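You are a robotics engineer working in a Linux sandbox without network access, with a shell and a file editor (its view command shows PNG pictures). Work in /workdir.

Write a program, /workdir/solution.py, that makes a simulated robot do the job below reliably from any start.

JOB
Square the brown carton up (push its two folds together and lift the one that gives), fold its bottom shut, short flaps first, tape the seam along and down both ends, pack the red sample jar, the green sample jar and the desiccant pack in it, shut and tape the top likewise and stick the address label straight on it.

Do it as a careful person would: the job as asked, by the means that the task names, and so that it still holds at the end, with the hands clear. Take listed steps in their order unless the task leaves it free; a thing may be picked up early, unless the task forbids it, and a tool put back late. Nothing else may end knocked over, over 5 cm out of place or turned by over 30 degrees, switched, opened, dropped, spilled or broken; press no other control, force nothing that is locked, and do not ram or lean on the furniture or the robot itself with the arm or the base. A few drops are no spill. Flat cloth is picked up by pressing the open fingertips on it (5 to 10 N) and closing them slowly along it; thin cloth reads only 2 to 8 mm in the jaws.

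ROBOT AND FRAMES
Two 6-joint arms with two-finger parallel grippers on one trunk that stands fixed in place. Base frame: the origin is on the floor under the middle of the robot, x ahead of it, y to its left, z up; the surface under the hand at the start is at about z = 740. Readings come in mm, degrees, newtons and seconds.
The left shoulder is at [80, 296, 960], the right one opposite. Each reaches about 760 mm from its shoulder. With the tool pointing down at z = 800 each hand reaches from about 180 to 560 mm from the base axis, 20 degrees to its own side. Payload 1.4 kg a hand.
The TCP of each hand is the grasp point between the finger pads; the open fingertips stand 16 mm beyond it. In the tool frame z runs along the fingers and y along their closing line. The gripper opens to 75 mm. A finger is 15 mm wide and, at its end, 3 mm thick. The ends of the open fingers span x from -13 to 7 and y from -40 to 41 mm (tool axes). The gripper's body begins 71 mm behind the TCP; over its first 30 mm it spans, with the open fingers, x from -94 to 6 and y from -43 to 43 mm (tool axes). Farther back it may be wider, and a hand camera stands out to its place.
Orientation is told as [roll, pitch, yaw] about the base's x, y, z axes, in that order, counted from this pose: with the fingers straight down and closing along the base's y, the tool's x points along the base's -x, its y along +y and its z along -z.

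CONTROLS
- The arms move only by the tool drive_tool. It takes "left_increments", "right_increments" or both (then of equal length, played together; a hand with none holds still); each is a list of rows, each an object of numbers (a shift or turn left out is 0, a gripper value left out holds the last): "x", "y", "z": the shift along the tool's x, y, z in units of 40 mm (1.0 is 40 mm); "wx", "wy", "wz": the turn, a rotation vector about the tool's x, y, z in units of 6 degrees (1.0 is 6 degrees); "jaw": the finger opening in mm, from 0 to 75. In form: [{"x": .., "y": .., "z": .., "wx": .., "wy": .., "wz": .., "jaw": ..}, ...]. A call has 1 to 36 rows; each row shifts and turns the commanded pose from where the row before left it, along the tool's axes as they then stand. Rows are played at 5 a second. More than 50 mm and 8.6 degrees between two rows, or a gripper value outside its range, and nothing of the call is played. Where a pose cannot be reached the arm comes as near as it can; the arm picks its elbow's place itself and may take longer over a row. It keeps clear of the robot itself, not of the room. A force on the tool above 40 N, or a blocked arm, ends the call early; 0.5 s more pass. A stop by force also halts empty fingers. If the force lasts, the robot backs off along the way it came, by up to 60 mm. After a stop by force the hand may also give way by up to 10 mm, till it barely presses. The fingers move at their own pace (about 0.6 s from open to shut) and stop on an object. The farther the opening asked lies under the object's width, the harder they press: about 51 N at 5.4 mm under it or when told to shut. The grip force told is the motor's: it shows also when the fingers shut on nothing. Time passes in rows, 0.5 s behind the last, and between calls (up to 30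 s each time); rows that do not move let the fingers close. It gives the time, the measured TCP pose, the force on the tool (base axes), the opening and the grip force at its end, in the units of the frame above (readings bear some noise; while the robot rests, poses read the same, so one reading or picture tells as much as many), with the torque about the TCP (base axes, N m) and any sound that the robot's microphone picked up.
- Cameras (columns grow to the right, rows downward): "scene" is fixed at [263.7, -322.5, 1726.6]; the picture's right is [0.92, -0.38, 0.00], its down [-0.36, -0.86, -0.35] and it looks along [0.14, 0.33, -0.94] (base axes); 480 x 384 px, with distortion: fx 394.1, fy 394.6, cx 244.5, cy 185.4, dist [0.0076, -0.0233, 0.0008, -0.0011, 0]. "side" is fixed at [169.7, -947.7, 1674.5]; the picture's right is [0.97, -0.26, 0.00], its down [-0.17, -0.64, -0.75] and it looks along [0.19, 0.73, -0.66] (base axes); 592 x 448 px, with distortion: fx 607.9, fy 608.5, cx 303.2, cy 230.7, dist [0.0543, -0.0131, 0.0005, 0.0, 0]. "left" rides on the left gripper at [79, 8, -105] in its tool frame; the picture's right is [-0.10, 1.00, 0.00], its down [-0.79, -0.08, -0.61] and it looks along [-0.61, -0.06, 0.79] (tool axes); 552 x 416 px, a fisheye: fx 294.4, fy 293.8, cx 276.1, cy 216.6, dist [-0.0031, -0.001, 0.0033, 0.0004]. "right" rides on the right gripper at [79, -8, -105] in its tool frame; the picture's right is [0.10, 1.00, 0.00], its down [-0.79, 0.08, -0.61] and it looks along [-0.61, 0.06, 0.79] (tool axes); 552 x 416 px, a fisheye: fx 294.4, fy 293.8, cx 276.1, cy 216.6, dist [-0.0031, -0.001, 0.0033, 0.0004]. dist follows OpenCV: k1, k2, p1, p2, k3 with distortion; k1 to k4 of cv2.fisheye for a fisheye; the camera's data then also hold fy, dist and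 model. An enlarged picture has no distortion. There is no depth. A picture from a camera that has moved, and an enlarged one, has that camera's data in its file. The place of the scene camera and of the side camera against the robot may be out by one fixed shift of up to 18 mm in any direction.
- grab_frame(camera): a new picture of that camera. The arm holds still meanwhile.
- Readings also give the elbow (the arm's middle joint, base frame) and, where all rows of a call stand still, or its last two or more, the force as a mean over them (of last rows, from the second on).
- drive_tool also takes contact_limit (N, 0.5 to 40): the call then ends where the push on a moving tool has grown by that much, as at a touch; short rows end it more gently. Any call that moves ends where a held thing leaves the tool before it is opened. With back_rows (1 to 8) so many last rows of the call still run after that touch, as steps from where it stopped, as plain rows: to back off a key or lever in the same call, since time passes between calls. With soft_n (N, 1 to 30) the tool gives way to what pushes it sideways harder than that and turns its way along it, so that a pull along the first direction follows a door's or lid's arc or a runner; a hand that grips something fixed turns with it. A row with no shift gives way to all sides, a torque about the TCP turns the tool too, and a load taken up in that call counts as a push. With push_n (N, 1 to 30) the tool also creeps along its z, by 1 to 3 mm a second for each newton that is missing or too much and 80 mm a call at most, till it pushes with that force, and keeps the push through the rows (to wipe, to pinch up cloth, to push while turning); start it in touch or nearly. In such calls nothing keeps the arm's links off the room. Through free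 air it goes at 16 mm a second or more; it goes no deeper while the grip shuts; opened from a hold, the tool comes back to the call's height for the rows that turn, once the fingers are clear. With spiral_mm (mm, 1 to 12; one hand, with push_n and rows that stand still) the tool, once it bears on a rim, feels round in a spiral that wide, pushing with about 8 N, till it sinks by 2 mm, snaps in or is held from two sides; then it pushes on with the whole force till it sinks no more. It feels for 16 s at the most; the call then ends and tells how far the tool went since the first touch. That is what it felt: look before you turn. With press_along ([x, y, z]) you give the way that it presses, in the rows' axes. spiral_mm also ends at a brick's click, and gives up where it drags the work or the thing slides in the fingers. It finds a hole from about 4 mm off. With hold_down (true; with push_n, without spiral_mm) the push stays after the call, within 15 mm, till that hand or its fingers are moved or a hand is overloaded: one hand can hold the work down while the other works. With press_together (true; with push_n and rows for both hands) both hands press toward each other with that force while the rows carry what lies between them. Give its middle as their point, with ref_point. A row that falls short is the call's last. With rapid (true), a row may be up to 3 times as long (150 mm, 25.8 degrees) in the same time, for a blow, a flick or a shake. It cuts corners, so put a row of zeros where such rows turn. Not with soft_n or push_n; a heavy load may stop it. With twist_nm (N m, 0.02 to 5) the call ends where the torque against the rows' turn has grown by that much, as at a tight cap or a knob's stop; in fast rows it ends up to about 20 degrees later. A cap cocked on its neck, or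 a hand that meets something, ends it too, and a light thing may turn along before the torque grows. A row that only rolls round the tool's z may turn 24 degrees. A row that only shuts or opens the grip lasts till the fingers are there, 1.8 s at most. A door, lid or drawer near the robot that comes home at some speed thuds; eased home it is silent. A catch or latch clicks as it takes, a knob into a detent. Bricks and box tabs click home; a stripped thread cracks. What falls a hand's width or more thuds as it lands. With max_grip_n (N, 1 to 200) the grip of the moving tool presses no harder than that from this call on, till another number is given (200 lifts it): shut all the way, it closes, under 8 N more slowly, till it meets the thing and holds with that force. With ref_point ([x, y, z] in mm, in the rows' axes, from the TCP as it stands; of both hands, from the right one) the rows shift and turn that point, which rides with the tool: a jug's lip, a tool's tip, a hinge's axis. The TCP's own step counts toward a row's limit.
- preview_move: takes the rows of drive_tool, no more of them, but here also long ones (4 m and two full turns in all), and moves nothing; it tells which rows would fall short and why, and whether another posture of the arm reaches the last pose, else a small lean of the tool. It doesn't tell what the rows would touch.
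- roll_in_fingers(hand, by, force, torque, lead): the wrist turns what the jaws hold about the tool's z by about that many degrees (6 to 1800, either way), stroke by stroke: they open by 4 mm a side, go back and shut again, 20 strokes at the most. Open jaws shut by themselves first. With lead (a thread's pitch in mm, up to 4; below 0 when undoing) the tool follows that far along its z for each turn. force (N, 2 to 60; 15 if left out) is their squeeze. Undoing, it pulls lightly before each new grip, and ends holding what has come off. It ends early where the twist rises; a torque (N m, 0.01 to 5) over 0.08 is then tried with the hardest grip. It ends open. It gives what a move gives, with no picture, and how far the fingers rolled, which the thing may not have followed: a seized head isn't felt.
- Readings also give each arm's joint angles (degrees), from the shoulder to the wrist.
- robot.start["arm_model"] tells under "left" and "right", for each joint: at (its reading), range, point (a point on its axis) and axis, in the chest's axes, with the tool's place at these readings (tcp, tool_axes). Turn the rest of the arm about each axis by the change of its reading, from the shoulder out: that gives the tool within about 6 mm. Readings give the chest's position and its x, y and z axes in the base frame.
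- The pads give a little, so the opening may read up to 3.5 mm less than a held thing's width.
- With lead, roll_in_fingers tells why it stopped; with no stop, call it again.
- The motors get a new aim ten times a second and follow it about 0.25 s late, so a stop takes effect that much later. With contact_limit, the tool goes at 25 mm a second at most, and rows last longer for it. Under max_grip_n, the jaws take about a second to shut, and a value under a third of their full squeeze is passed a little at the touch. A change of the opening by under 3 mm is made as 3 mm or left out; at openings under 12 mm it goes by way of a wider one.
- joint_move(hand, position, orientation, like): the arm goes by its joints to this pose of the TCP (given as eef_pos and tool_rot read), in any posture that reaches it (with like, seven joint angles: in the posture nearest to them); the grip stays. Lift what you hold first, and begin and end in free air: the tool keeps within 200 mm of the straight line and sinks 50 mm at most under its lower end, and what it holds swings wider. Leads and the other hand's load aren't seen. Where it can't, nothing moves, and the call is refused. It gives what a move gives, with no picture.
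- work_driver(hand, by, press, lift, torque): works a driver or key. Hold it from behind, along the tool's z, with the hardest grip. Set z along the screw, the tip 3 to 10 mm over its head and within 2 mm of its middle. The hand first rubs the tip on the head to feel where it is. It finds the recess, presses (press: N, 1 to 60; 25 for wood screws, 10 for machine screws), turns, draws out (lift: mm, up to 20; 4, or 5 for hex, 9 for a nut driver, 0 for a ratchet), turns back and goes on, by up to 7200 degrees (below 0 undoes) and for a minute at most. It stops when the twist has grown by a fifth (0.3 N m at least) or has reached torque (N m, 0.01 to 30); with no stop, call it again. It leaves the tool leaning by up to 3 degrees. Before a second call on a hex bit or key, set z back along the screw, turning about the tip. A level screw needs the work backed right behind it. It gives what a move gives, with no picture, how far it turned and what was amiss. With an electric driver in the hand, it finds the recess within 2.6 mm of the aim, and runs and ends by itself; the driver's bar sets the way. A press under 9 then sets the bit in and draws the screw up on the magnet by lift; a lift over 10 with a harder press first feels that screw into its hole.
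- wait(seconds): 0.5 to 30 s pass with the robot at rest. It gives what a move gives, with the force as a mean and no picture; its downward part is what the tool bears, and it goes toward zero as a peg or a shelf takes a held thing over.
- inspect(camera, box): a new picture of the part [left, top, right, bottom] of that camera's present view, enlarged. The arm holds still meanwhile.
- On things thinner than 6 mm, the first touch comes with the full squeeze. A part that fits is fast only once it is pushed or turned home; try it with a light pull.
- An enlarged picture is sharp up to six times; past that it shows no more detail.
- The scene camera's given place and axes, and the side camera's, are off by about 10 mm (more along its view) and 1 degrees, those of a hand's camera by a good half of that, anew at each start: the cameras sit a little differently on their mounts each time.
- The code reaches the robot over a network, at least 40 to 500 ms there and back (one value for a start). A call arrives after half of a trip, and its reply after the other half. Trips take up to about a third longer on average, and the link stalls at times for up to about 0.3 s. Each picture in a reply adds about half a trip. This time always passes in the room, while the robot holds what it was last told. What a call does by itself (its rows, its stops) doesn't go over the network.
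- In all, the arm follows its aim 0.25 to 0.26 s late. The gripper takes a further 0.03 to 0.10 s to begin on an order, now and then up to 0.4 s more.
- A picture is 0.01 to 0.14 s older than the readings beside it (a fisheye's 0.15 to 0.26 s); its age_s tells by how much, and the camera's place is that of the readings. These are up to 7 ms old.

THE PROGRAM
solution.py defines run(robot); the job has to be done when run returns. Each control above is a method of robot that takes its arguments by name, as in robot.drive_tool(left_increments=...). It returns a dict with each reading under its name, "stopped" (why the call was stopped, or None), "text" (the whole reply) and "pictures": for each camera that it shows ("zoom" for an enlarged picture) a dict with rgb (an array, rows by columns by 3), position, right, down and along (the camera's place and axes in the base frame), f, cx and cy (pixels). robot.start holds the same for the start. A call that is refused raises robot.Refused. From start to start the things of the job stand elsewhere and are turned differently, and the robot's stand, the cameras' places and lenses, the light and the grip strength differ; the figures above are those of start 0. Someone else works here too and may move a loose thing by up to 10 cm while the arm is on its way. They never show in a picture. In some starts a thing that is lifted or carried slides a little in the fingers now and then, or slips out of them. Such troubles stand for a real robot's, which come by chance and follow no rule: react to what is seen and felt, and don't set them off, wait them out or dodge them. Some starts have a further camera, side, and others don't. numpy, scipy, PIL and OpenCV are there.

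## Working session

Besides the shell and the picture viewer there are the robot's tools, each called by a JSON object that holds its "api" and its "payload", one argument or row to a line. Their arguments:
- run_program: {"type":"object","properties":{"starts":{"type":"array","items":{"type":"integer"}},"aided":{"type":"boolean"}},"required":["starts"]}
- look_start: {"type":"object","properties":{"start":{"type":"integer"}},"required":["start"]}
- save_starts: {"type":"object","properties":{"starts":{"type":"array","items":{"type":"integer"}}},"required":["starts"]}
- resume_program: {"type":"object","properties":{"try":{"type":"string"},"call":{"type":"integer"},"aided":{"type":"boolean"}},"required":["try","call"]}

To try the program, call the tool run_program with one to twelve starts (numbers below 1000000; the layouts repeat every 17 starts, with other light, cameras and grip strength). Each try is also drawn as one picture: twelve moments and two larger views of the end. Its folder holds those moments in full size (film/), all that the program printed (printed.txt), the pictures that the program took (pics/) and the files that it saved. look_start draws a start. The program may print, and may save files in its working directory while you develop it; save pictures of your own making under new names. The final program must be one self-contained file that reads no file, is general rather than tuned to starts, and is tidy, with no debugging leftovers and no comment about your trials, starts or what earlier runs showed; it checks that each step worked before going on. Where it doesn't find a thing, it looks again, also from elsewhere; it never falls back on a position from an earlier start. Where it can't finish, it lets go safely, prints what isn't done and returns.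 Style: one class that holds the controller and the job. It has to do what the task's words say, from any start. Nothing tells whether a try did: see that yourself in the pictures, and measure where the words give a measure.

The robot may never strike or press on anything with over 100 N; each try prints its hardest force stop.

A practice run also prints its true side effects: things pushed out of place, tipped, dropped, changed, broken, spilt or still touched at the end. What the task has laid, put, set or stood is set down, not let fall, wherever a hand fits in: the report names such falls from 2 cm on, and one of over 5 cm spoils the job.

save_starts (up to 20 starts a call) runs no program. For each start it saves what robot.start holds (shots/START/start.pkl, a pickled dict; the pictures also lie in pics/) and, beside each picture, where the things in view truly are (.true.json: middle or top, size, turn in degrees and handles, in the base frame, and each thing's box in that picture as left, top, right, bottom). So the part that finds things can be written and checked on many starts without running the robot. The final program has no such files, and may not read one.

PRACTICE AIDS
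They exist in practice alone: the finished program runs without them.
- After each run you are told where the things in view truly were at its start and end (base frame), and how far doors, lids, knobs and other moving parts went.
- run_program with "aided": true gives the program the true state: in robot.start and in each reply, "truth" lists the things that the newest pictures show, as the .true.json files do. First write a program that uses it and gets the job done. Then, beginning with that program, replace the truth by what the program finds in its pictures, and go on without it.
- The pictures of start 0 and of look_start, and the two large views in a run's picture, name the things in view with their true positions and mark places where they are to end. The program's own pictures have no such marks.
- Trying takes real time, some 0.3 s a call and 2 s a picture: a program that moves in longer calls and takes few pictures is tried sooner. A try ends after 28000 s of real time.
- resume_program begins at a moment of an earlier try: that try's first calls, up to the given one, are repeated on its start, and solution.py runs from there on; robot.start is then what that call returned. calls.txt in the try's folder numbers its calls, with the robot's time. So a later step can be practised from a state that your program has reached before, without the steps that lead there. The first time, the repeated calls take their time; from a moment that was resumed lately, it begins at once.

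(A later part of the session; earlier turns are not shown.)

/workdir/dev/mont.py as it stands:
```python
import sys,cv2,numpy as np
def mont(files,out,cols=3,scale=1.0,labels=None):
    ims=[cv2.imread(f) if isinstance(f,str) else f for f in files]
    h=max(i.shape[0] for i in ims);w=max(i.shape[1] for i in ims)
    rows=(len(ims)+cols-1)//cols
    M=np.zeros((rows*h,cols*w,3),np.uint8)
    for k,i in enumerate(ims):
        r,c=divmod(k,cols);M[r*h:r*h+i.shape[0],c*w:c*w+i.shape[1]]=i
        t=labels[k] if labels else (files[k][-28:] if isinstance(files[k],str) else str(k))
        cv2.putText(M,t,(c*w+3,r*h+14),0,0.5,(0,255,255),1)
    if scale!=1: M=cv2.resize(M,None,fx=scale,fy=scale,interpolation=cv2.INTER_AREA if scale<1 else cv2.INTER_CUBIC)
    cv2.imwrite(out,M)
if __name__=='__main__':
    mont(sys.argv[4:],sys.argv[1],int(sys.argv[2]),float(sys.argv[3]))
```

View /tmp/a.png

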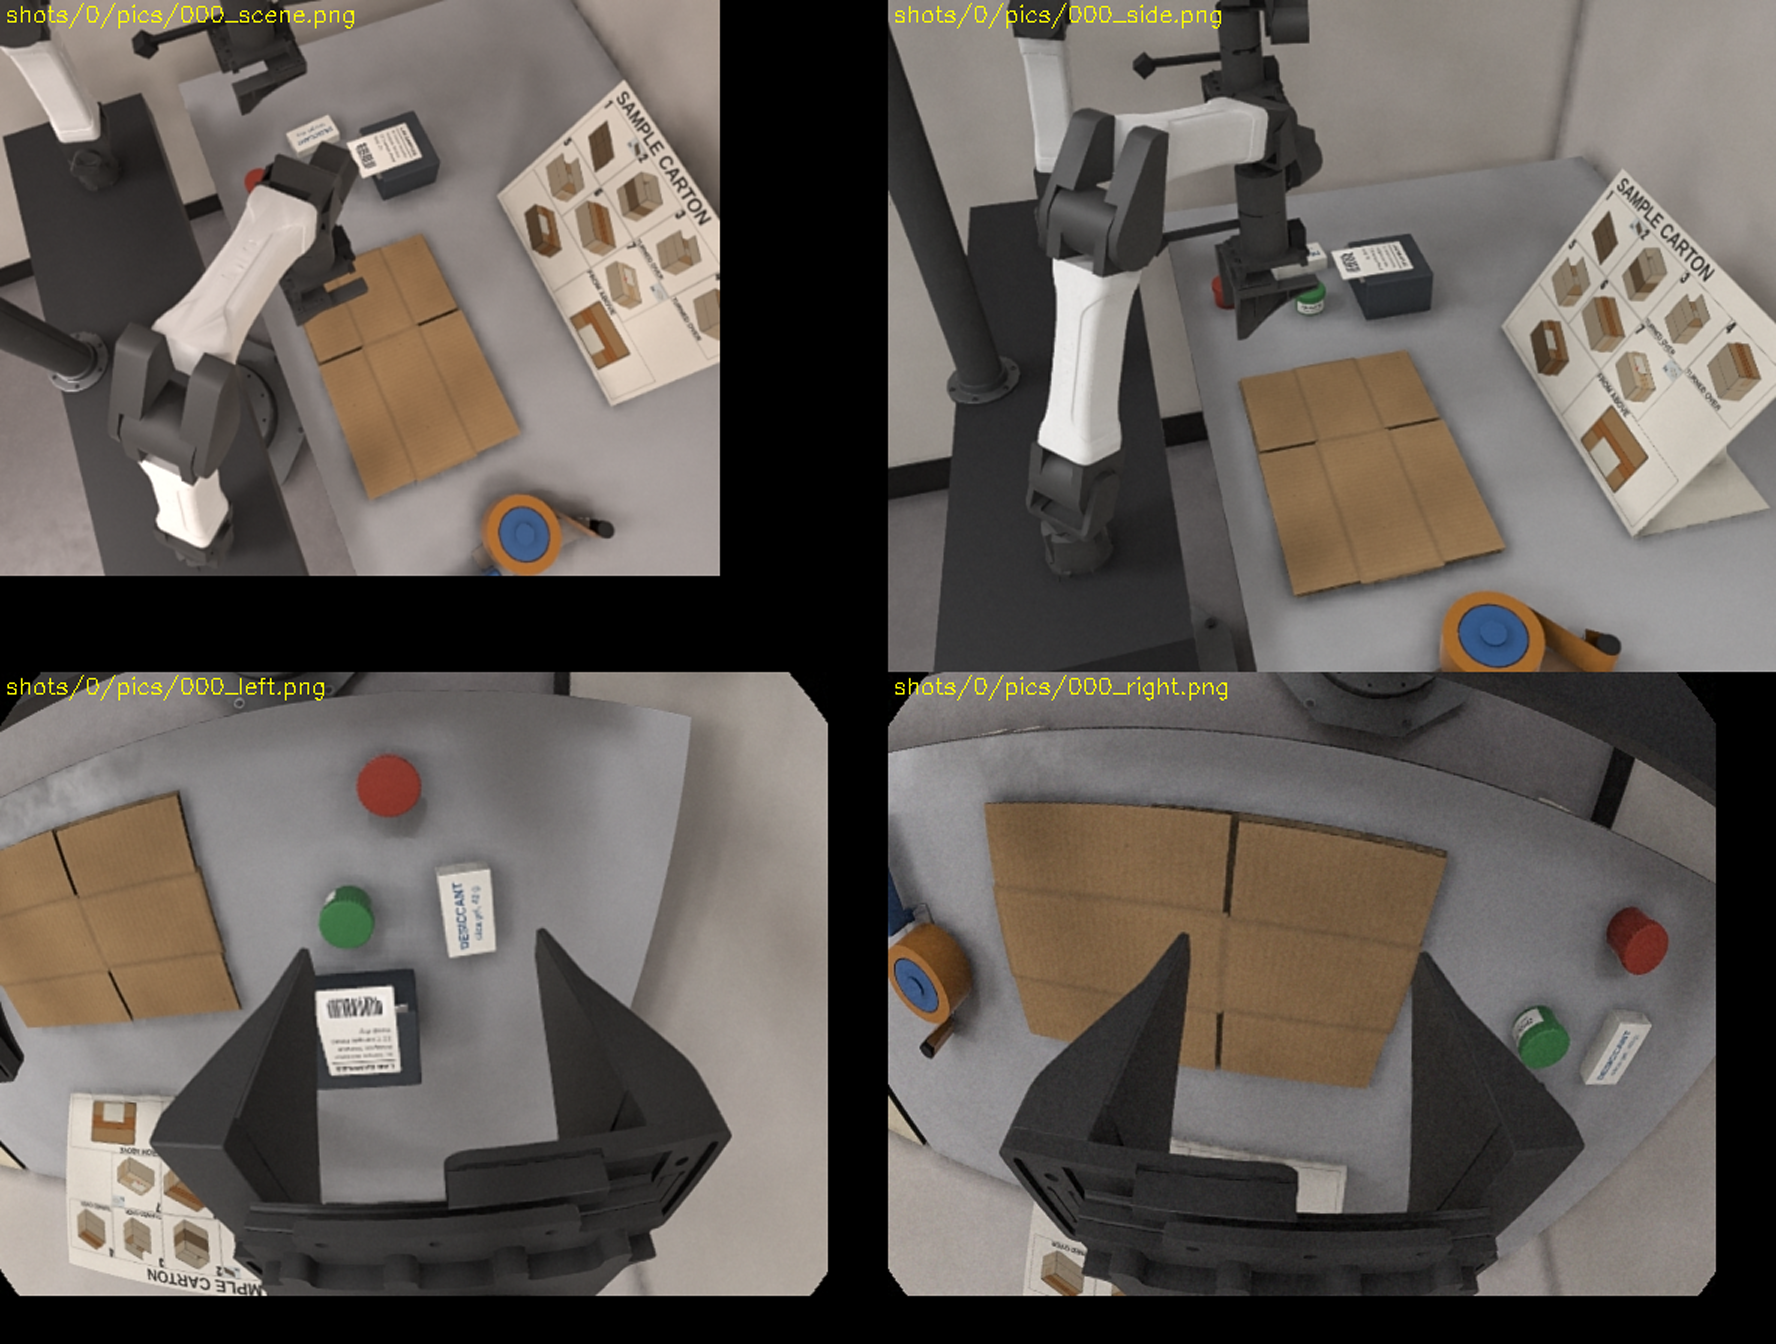

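View /tmp/b.png

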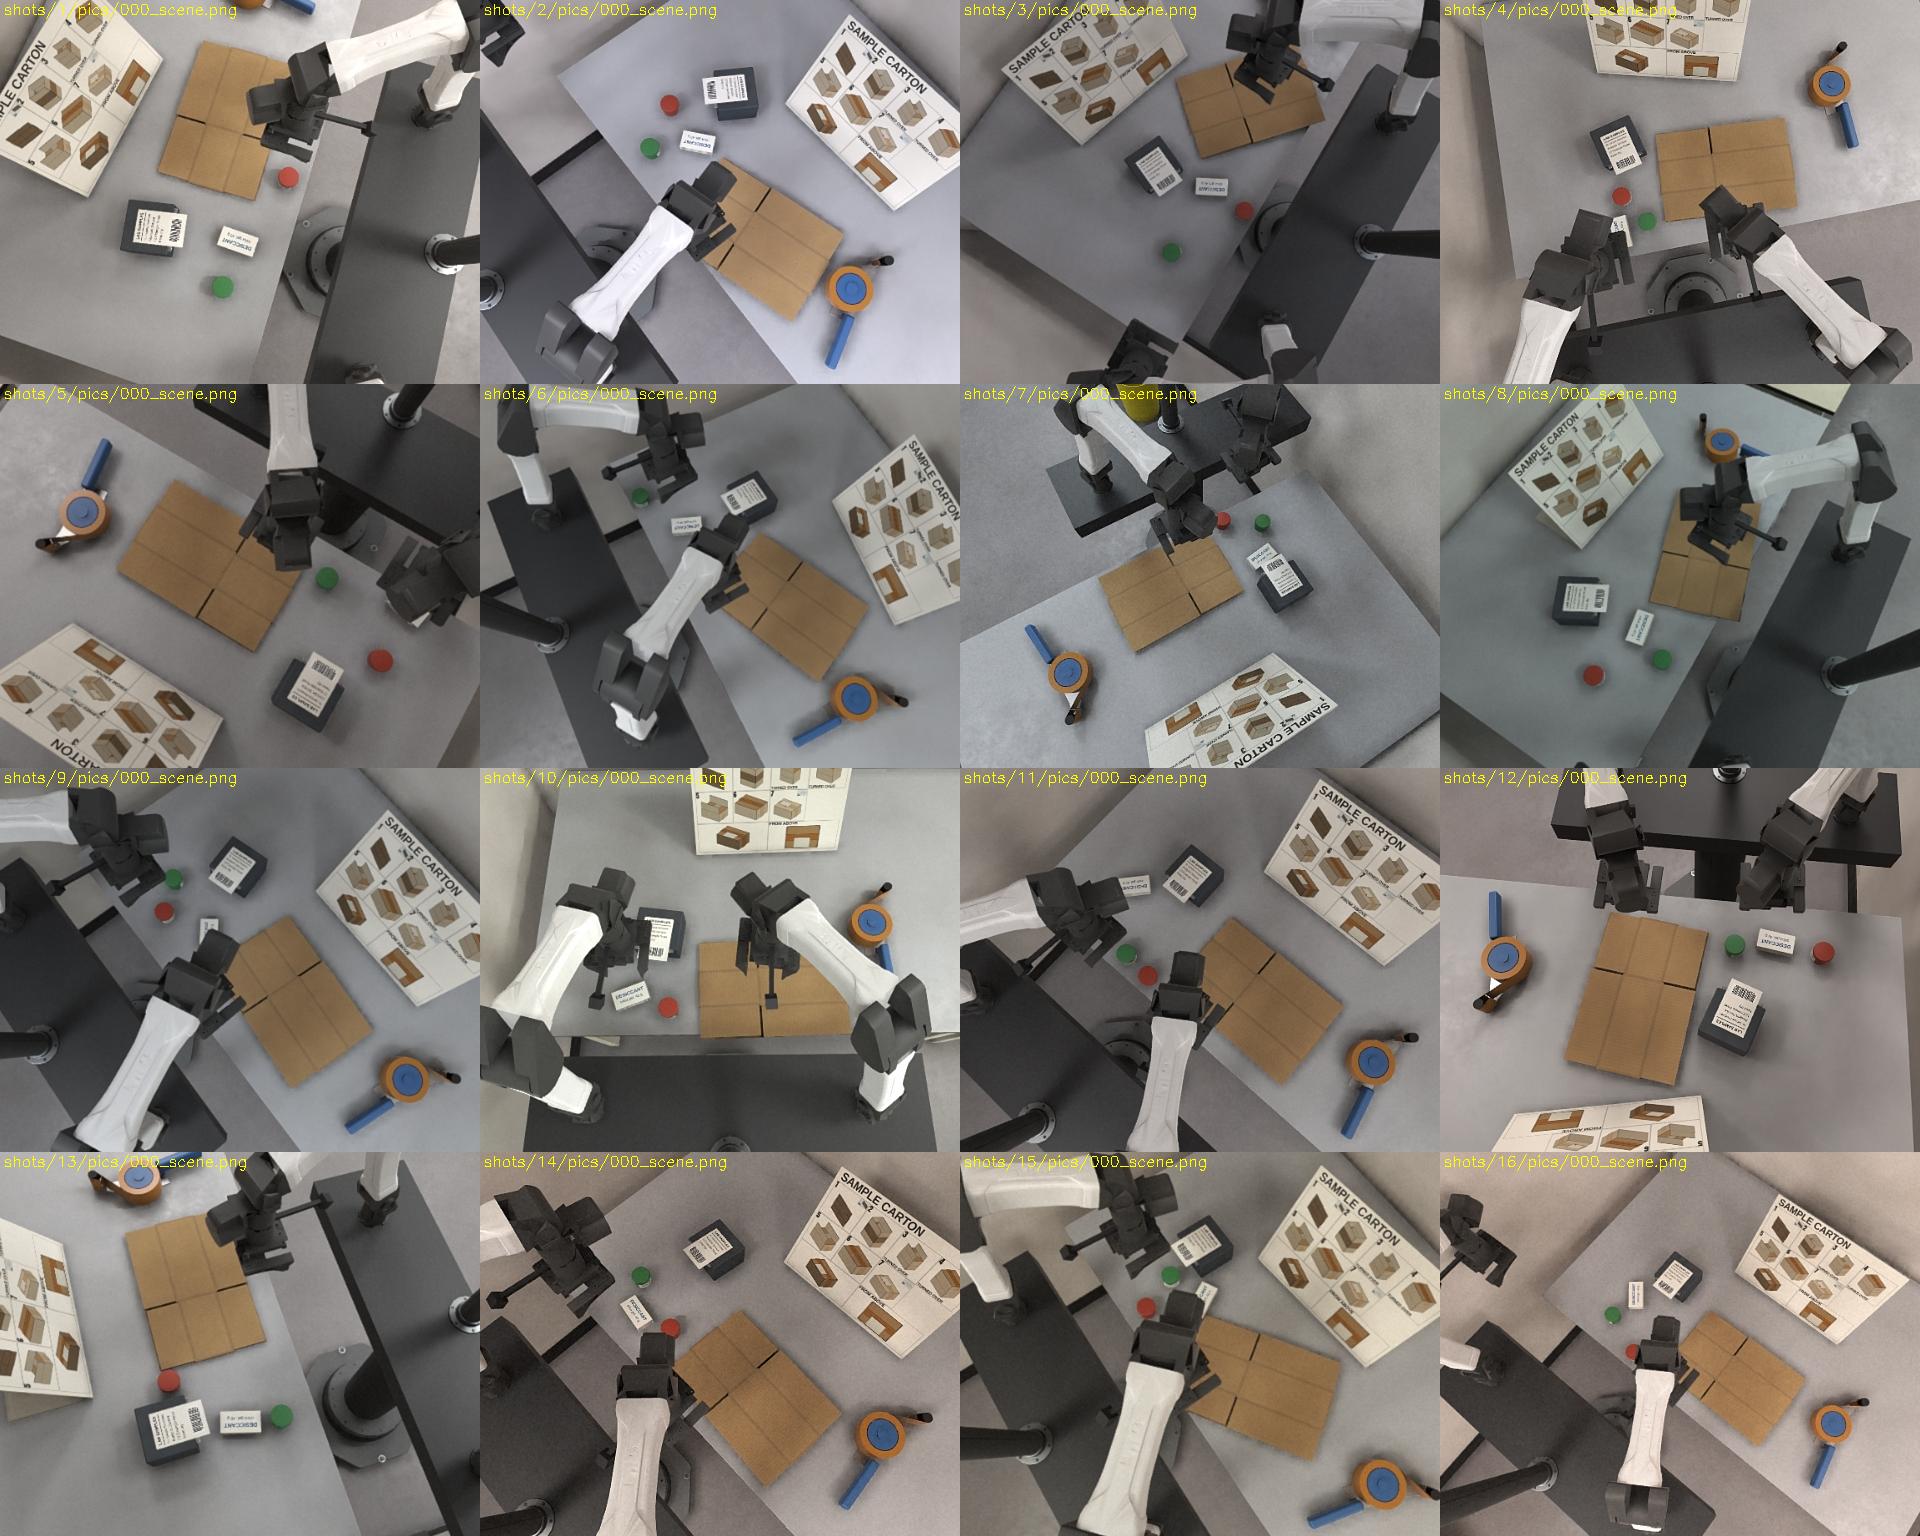

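```bash
cd /workdir; cat > solution.py <<'E'
import numpy as np, os, time
def run(robot):
    print(os.getcwd(), os.listdir('.'), os.path.exists('/workdir/dev'))
    t=time.time()
    for cam,box in [('scene',[305,20,480,210]),('scene',[310,230,440,380]),('side',[390,90,592,370])]:
        r=robot.inspect(camera=cam,box=box)
        print(r['text'])
        print({k:(v if k!='rgb' else v.shape) for k,v in r['pictures']['zoom'].items()})
    r=robot.grab_frame(camera='side')
    print(r.keys(), r['text'])
    print(robot.start.get('truth'))
    print([m for m in dir(robot) if not m.startswith('_')])
E
python3 dev/mont.py /tmp/b.png 4 0.8 shots/{1,2,3,4,5,6,7,8,9,10,11,12,13,14,15,16}/pics/000_side.png
```

```text
(no output)
```

{"api": "run_program", "payload": {
  "starts": [2],
  "aided": true
}}

```text
start 2: the program ran to its end; ended at 2 s after 4 calls; force stops 0; side effects: none; picture: runs/002_start2/film.png
truly, at the start (base frame, mm): brown carton middle [500.0, -211.0, 742.0], turned -73.0 degrees; red sample jar middle [569.0, 140.0, 760.0], turned 179.0 degrees; brown carton inside top [458.0, -224.0, 823.0], turned -73.0 degrees; green sample jar middle [451.0, 72.0, 760.0], turned 68.0 degrees; desiccant pack middle [564.0, 8.0, 752.0], turned 129.0 degrees; address label middle [703.0, 62.0, 815.0], turned -123.0 degrees; brown carton left bottom flap middle [407.0, -203.0, 748.0], turned to 0.0 degrees (shut 90.0, open 0.0); brown carton front bottom flap middle [413.0, -238.0, 742.0], turned to 0.0 degrees (shut 90.0, open 0.0); brown carton left wall middle [490.0, -178.0, 748.0], turned to 2.0 degrees (shut 90.0, open 0.0); brown carton back bottom flap middle [459.0, -391.0, 751.0], turned to 0.0 degrees (shut 90.0,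 open 0.0); brown carton left top flap middle [574.0, -153.0, 748.0], turned to 0.0 degrees (shut 90.0, open 0.0); brown carton front top flap middle [588.0, -185.0, 742.0], turned to 0.0 degrees (shut 90.0, open 0.0); brown carton back wall middle [547.0, -365.0, 751.0], turned to 178.0 degrees (shut 90.0, open 0.0); brown carton back top flap middle [634.0, -338.0, 751.0], turned to 0.0 degrees (shut 90.0, open 0.0)
truly, at the end (base frame, mm): brown carton middle [500.0, -211.0, 742.0], turned -73.0 degrees; red sample jar middle [569.0, 140.0, 760.0], turned 179.0 degrees; brown carton inside top [458.0, -224.0, 823.0], turned -73.0 degrees; green sample jar middle [451.0, 72.0, 760.0], turned 68.0 degrees; desiccant pack middle [564.0, 8.0, 752.0], turned 129.0 degrees; address label middle [703.0, 62.0, 815.0], turned -123.0 degrees; brown carton left bottom flap middle [407.0, -203.0, 748.0], turned to 0.0 degrees (shut 90.0, open 0.0); brown carton front bottom flap middle [413.0, -238.0, 742.0], turned to 0.0 degrees (shut 90.0, open 0.0); brown carton left wall middle [490.0, -178.0, 748.0], turned to 2.0 degrees (shut 90.0, open 0.0); brown carton back bottom flap middle [459.0, -391.0, 751.0], turned to 0.0 degrees (shut 90.0, open 0.0); brown carton left top flap middle [574.0, -153.0, 748.0], turned to 0.0 degrees (shut 90.0, open 0.0); brown carton front top flap middle [588.0, -185.0, 742.0], turned to 0.0 degrees (shut 90.0, open 0.0); brown carton back wall middle [547.0, -365.0, 751.0], turned to 178.0 degrees (shut 90.0, open 0.0); brown carton back top flap middle [634.0, -338.0, 751.0], turned to 0.0 degrees (shut 90.0, open 0.0)
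truly, parts that move: brown carton left bottom flap turns from 90 (shut) to 0 (open) degrees: 0 at the start, 0 to 0 on the way, 0 at the end; brown carton front bottom flap turns from 90 (shut) to 0 (open) degrees: 0 at the start, 0 to 0 on the way, 0 at the end; brown carton left wall turns from 90 (shut) to 0 (open) degrees: 2 at the start, 2 to 2 on the way, 2 at the end; brown carton back bottom flap turns from 90 (shut) to 0 (open) degrees: 0 at the start, 0 to 0 on the way, 0 at the end; brown carton left top flap turns from 90 (shut) to 0 (open) degrees: 0 at the start, 0 to 0 on the way, 0 at the end; brown carton front top flap turns from 90 (shut) to 0 (open) degrees: 0 at the start, 0 to 0 on the way, 0 at the end; brown carton back wall turns from 90 (shut) to 0 (open) degrees: 178 at the start, 178 to 178 on the way, 178 at the end; brown carton back top flap turns from 90 (shut) to 0 (open) degrees: 0 at the start, 0 to 0 on the way, 0 at the end
, 'tilt': 0, 'foot_top_z': [740.0, 743.0]}, {'name': 'red sample jar', 'centre': [569.0, 140.0, 760.0], 'size': [50.0, 50.0, 40.0], 'yaw': 179.0, 'tilt': 0, 'foot_top_z': [740.0, 780.0]}, {'name': 'brown carton inside', 'top': [458.0, -224.0, 823.0], 'size': [218.0, 148.0], 'yaw': -73.0}, {'name': 'green sample jar', 'centre': [451.0, 72.0, 760.0], 'size': [50.0, 50.0, 40.0], 'yaw': 68.0, 'tilt': 0, 'foot_top_z': [740.0, 780.0]}, {'name': 'desiccant pack', 'centre': [564.0, 8.0, 752.0], 'size': [90.0, 48.0, 24.0], 'yaw': 129.0, 'tilt': 0, 'foot_top_z': [740.0, 764.0]}, {'name': 'address label', 'centre': [703.0, 62.0, 815.0], 'size': [76.0, 114.0, 0.0], 'yaw': -123.0, 'tilt': 0, 'foot_top_z': [814.0, 816.0]}, {'name': 'brown carton left bottom flap', 'centre': [407.0, -203.0, 748.0], 'handles': [[383.0, -237.0,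 749.0]], 'moves': 'turns', 'axis': [0.29, -0.96, 0.03], 'pivot': [445.0, -191.0, 748.0], 'now': 0.0, 'shut_open': [90.0, 0.0]}, {'name': 'brown carton front bottom flap', 'centre': [413.0, -238.0, 742.0], 'handles': [[371.0, -212.0, 742.0]], 'moves': 'turns', 'axis': [-0.29, 0.96, 0.0], 'pivot': [452.0, -226.0, 742.0], 'now': 0.0, 'shut_open': [90.0, 0.0]}, {'name': 'brown carton left wall', 'centre': [490.0, -178.0, 748.0], 'moves': 'turns', 'axis': [-0.96, -0.29, 0.0], 'pivot': [513.0, -254.0, 749.0], 'now': 2.0, 'shut_open': [90.0, 0.0]}, {'name': 'brown carton back bottom flap', 'centre': [459.0, -391.0, 751.0], 'handles': [[439.0, -436.0, 751.0]], 'moves': 'turns', 'axis': [0.29, -0.96, 0.0], 'pivot': [498.0, -379.0, 751.0], 'now': 0.0, 'shut_open': [90.0, 0.0]}, {'name': 'brown carton left top flap', 'centre': [574.0, -153.0, 748.0], 'handles': [[605.0, -143.0, 748.0]], 'moves': 'turns', 'axis': [-0.29, 0.96, -0.03], 'pivot': [535.0, -164.0, 748.0], 'now': 0.0, 'shut_open': [90.0, 0.0]}, {'name': 'brown carton front top flap', 'centre': [588.0, -185.0, 742.0], 'handles': [[619.0, -176.0, 742.0]], 'moves': 'turns', 'axis': [0.29, -0.96, 0.0], 'pivot': [549.0, -197.0, 742.0], 'now': 0.0, 'shut_open': [90.0, 0.0]}, {'name': 'brown carton back wall', 'centre': [547.0, -365.0, 751.0], 'moves': 'turns', 'axis': [-0.96, -0.29, 0.0], 'pivot': [580.0, -475.0, 749.0], 'now': 178.0, 'shut_open': [90.0, 0.0]}, {'name': 'brown carton back top flap', 'centre': [634.0, -338.0, 751.0], 'handles': [[665.0, -329.0, 751.0]], 'moves': 'turns', 'axis': [-0.29, 0.96, 0.0], 'pivot': [595.0, -350.0, 751.0], 'now': 0.0, 'shut_open': [90.0, 0.0]}]
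['Refused', 'start']
```

View /tmp/b.png

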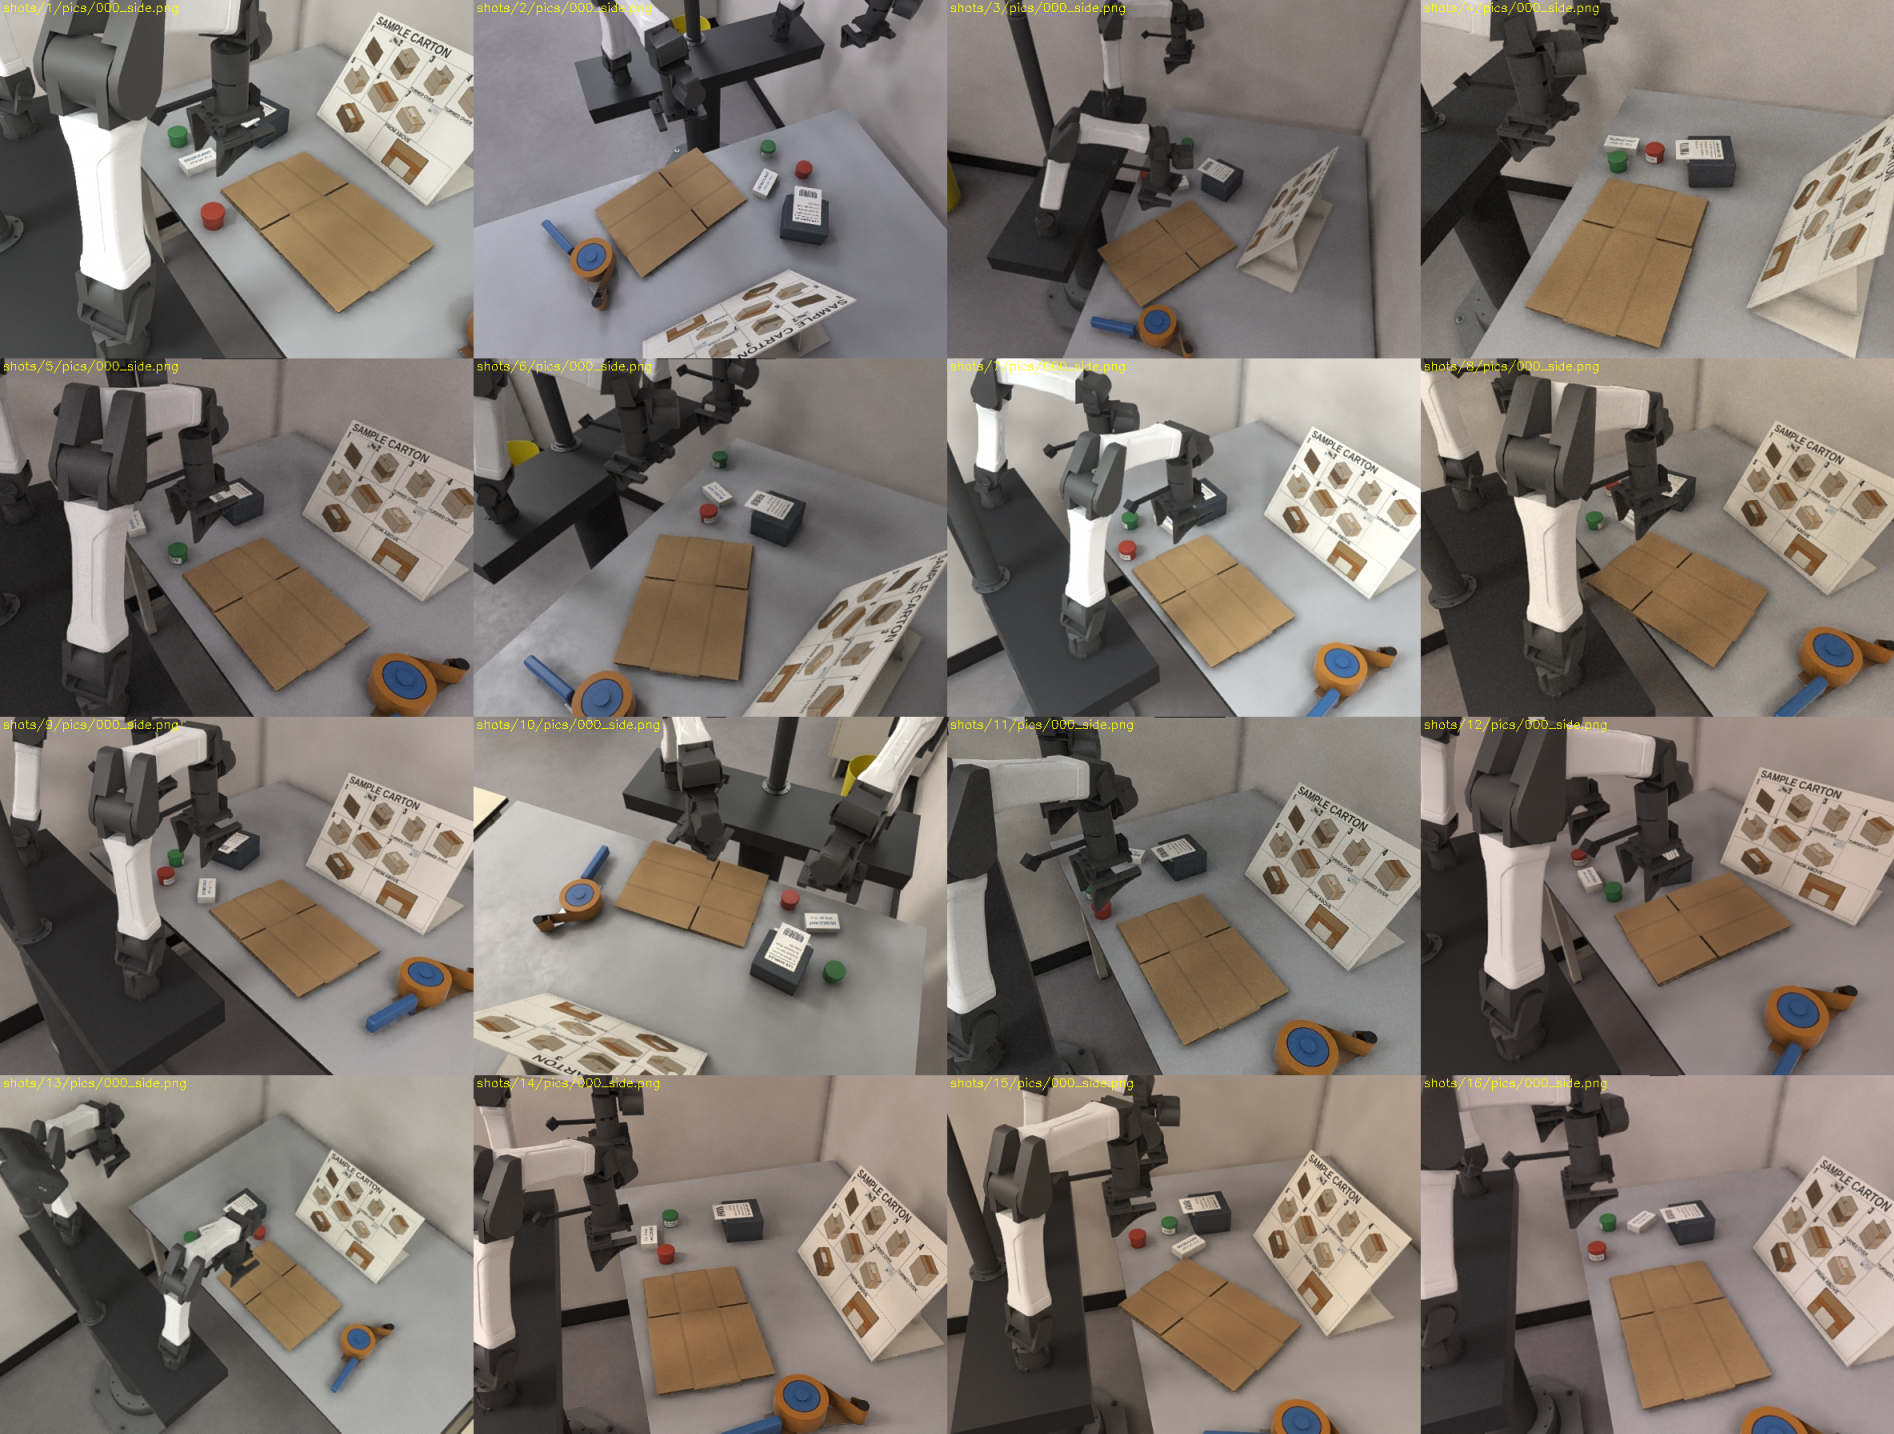

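```bash
cd /workdir; ls -R runs/002_start2 | head -40; head -c 2500 runs/002_start2/printed.txt; cat runs/002_start2/calls.txt; python3 dev/mont.py /tmp/a.png 3 1 runs/002_start2/pics/*zoom*.png
```

```text
runs/002_start2:
calls.txt
film
film.png
pics
printed.txt
solution.py

runs/002_start2/film:
00_0s.png
01_0s.png
02_0s.png
03_0s.png
04_0s.png
05_0s.png
06_2s.png
07_2s.png
08_2s.png
09_2s.png
10_2s.png
11_2s.png

runs/002_start2/pics:
000_left.json
000_left.png
000_right.json
000_right.png
000_scene.json
000_scene.png
000_side.json
000_side.png
001_zoom.json
001_zoom.png
002_zoom.json
002_zoom.png
003_zoom.json
003_zoom.png
004_side.json
004_side.png
/workdir/runs/002_start2 ['.link', 'solution.py', 'printed.txt', 'pics'] True
2.01 times; it has an f, cx and cy of its own
{'position': array([ 371.4, -337.4, 1804.6]), 'right': array([ 0.7717, -0.636 ,  0.    ]), 'down': array([-0.6155, -0.7469, -0.2516]), 'along': array([ 0.16  ,  0.1941, -0.9678]), 'f': 812.8, 'cx': -23.8, 'cy': 334.4, 'age_s': 0.023, 'rgb': (384, 480, 3)}
2.56 times; it has an f, cx and cy of its own
{'position': array([ 371.4, -337.4, 1804.6]), 'right': array([ 0.7717, -0.636 ,  0.    ]), 'down': array([-0.6155, -0.7469, -0.2516]), 'along': array([ 0.16  ,  0.1941, -0.9678]), 'f': 1032.7, 'cx': -94.8, 'cy': -114.0, 'age_s': 0.029, 'rgb': (384, 480, 3)}
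1.62 times; it has an f, cx and cy of its own
{'position': array([1014.1, -345.6, 1669.6]), 'right': array([0.3746, 0.9272, 0.    ]), 'down': array([ 0.7906, -0.3194, -0.5223]), 'along': array([-0.4843,  0.1957, -0.8527]), 'f': 688.8, 'cx': 105.9, 'cy': 226.4, 'age_s': 0.041, 'rgb': (450, 592, 3)}
dict_keys(['stopped', 'text', 'taken', 'truth', 'pictures']) taken
[{'name': 'brown carton', 'centre': [500.0, -211.0, 742.0], 'size': [230.0, 101.0, 4.0], 'yaw': -73.0, 'tilt': 0, 'foot_top_z': [740.0, 743.0]}, {'name': 'red sample jar', 'centre': [569.0, 140.0, 760.0], 'size': [50.0, 50.0, 40.0], 'yaw': 179.0, 'tilt': 0, 'foot_top_z': [740.0, 780.0]}, {'name': 'brown carton inside', 'top': [458.0, -224.0, 823.0], 'size': [218.0, 148.0], 'yaw': -73.0}, {'name': 'green sample jar', 'centre': [451.0, 72.0, 760.0], 'size': [50.0, 50.0, 40.0], 'yaw': 68.0, 'tilt': 0, 'foot_top_z': [740.0, 780.0]}, {'name': 'desiccant pack', 'centre': [564.0, 8.0, 752.0], 'size': [90.0, 48.0, 24.0], 'yaw': 129.0, 'tilt': 0, 'foot_top_z': [740.0, 764.0]}, {'name': 'address label', 'centre': [703.0, 62.0, 815.0], 'size': [76.0, 114.0, 0.0], 'yaw': -123.0, 'tilt': 0, 'foot_top_z': [814.0, 816.0]}, {'name': 'brown carton left bottom flap', 'centre': [407.0, -203.0, 748.0], 'handles': [[383.0, -237.0, 749.0]], 'moves': 'turns', 'axis': [0.29, -0.96, 0.03], 'pivot': [445.0, -191.0, 748.0], 'now': 0.0, 'shut_open': [90.0, 0.0]}, {'name': 'brown carton front bottom flap', 'centre': [413.0, -238.0, 742.0], 'handles': [[371.0, -212.0, 742.0]], 'moves': 'turns', 'axis': [-0.29, 0.96, 0.0], 'pivot': [452.0, -226.0, 742.0], 'now': 0.0, 'shut_open': [90.0, 0.0]}, {'name': 'brown carton left wall', 'centre': [490.0, -178.0, 748.0], 'moves': 'turns', 'axis': [-0.96, -0.29, 0.0], 'pivot': [513.0, -254.0, 749.0], 'now':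 2.0, 'shut1 0.2 s inspect
2 0.8 s inspect
3 1.3 s inspect
4 1.9 s grab_frame
```

View /tmp/a.png

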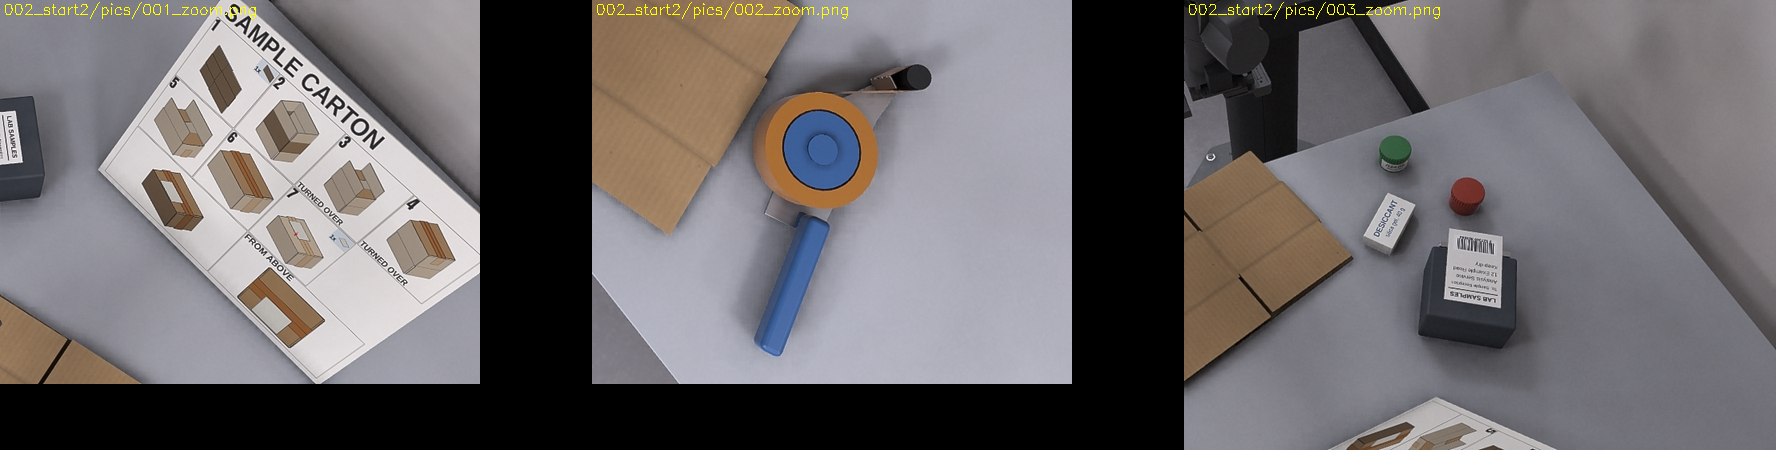

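```bash
cd /workdir; cat > solution.py <<'E'
import numpy as np, os, time
def run(robot):
    for cam,box in [('scene',[320,40,400,110]),('scene',[365,60,445,130]),('scene',[300,85,380,155]),('scene',[345,105,425,175]),('scene',[400,105,480,175]),('scene',[360,140,440,210]),
      ('scene',[360,235,430,291]),('scene',[335,270,405,326]),('side',[120,340,200,400]),('side',[75,260,195,400]),('side',[370,220,460,310])]:
        r=robot.inspect(camera=cam,box=box)
E
```

```text
(no output)
```

{"api": "run_program", "payload": {
  "starts": [2]
}}

```text
start 2: the program ran to its end; ended at 6 s after 11 calls; force stops 0; side effects: none; picture: runs/003_start2/film.png
truly, at the start (base frame, mm): brown carton middle [500.0, -211.0, 742.0], turned -73.0 degrees; red sample jar middle [569.0, 140.0, 760.0], turned 179.0 degrees; brown carton inside top [458.0, -224.0, 823.0], turned -73.0 degrees; green sample jar middle [451.0, 72.0, 760.0], turned 68.0 degrees; desiccant pack middle [564.0, 8.0, 752.0], turned 129.0 degrees; address label middle [703.0, 62.0, 815.0], turned -123.0 degrees; brown carton left bottom flap middle [407.0, -203.0, 748.0], turned to 0.0 degrees (shut 90.0, open 0.0); brown carton front bottom flap middle [413.0, -238.0, 742.0], turned to 0.0 degrees (shut 90.0, open 0.0); brown carton left wall middle [490.0, -178.0, 748.0], turned to 2.0 degrees (shut 90.0, open 0.0); brown carton back bottom flap middle [459.0, -391.0, 751.0], turned to 0.0 degrees (shut 90.0, open 0.0); brown carton left top flap middle [574.0, -153.0, 748.0], turned to 0.0 degrees (shut 90.0, open 0.0); brown carton front top flap middle [588.0, -185.0, 742.0], turned to 0.0 degrees (shut 90.0, open 0.0); brown carton back wall middle [547.0, -365.0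, 751.0], turned to 178.0 degrees (shut 90.0, open 0.0); brown carton back top flap middle [634.0, -338.0, 751.0], turned to 0.0 degrees (shut 90.0, open 0.0)
truly, at the end (base frame, mm): brown carton middle [500.0, -211.0, 742.0], turned -73.0 degrees; red sample jar middle [569.0, 140.0, 760.0], turned 179.0 degrees; brown carton inside top [458.0, -224.0, 823.0], turned -73.0 degrees; green sample jar middle [451.0, 72.0, 760.0], turned 68.0 degrees; desiccant pack middle [564.0, 8.0, 752.0], turned 129.0 degrees; address label middle [703.0, 62.0, 815.0], turned -123.0 degrees; brown carton left bottom flap middle [407.0, -203.0, 748.0], turned to 0.0 degrees (shut 90.0, open 0.0); brown carton front bottom flap middle [413.0, -238.0, 742.0], turned to 0.0 degrees (shut 90.0, open 0.0); brown carton left wall middle [490.0, -178.0, 748.0], turned to 2.0 degrees (shut 90.0, open 0.0); brown carton back bottom flap middle [459.0, -391.0, 751.0], turned to 0.0 degrees (shut 90.0, open 0.0); brown carton left top flap middle [574.0, -153.0, 748.0], turned to 0.0 degrees (shut 90.0, open 0.0); brown carton front top flap middle [588.0, -185.0, 742.0], turned to 0.0 degrees (shut 90.0, open 0.0); brown carton back wall middle [547.0, -365.0, 751.0], turned to 178.0 degrees (shut 90.0, open 0.0); brown carton back top flap middle [634.0, -338.0, 751.0], turned to 0.0 degrees (shut 90.0, open 0.0)
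truly, parts that move: brown carton left bottom flap turns from 90 (shut) to 0 (open) degrees: 0 at the start, 0 to 0 on the way, 0 at the end; brown carton front bottom flap turns from 90 (shut) to 0 (open) degrees: 0 at the start, 0 to 0 on the way, 0 at the end; brown carton left wall turns from 90 (shut) to 0 (open) degrees: 2 at the start, 2 to 2 on the way, 2 at the end; brown carton back bottom flap turns from 90 (shut) to 0 (open) degrees: 0 at the start, 0 to 0 on the way, 0 at the end; brown carton left top flap turns from 90 (shut) to 0 (open) degrees: 0 at the start, 0 to 0 on the way, 0 at the end; brown carton front top flap turns from 90 (shut) to 0 (open) degrees: 0 at the start, 0 to 0 on the way, 0 at the end; brown carton back wall turns from 90 (shut) to 0 (open) degrees: 178 at the start, 178 to 178 on the way, 178 at the end; brown carton back top flap turns from 90 (shut) to 0 (open) degrees: 0 at the start, 0 to 0 on the way, 0 at the end
```

```bash
cd /workdir; d=$(ls -d runs/*|tail -1); python3 dev/mont.py /tmp/a.png 3 1 $d/pics/00[1-6]_zoom.png;  python3 dev/mont.py /tmp/b.png 3 1 $d/pics/00[7-9]_zoom.png $d/pics/01*zoom.png
```

```text
(no output)
```

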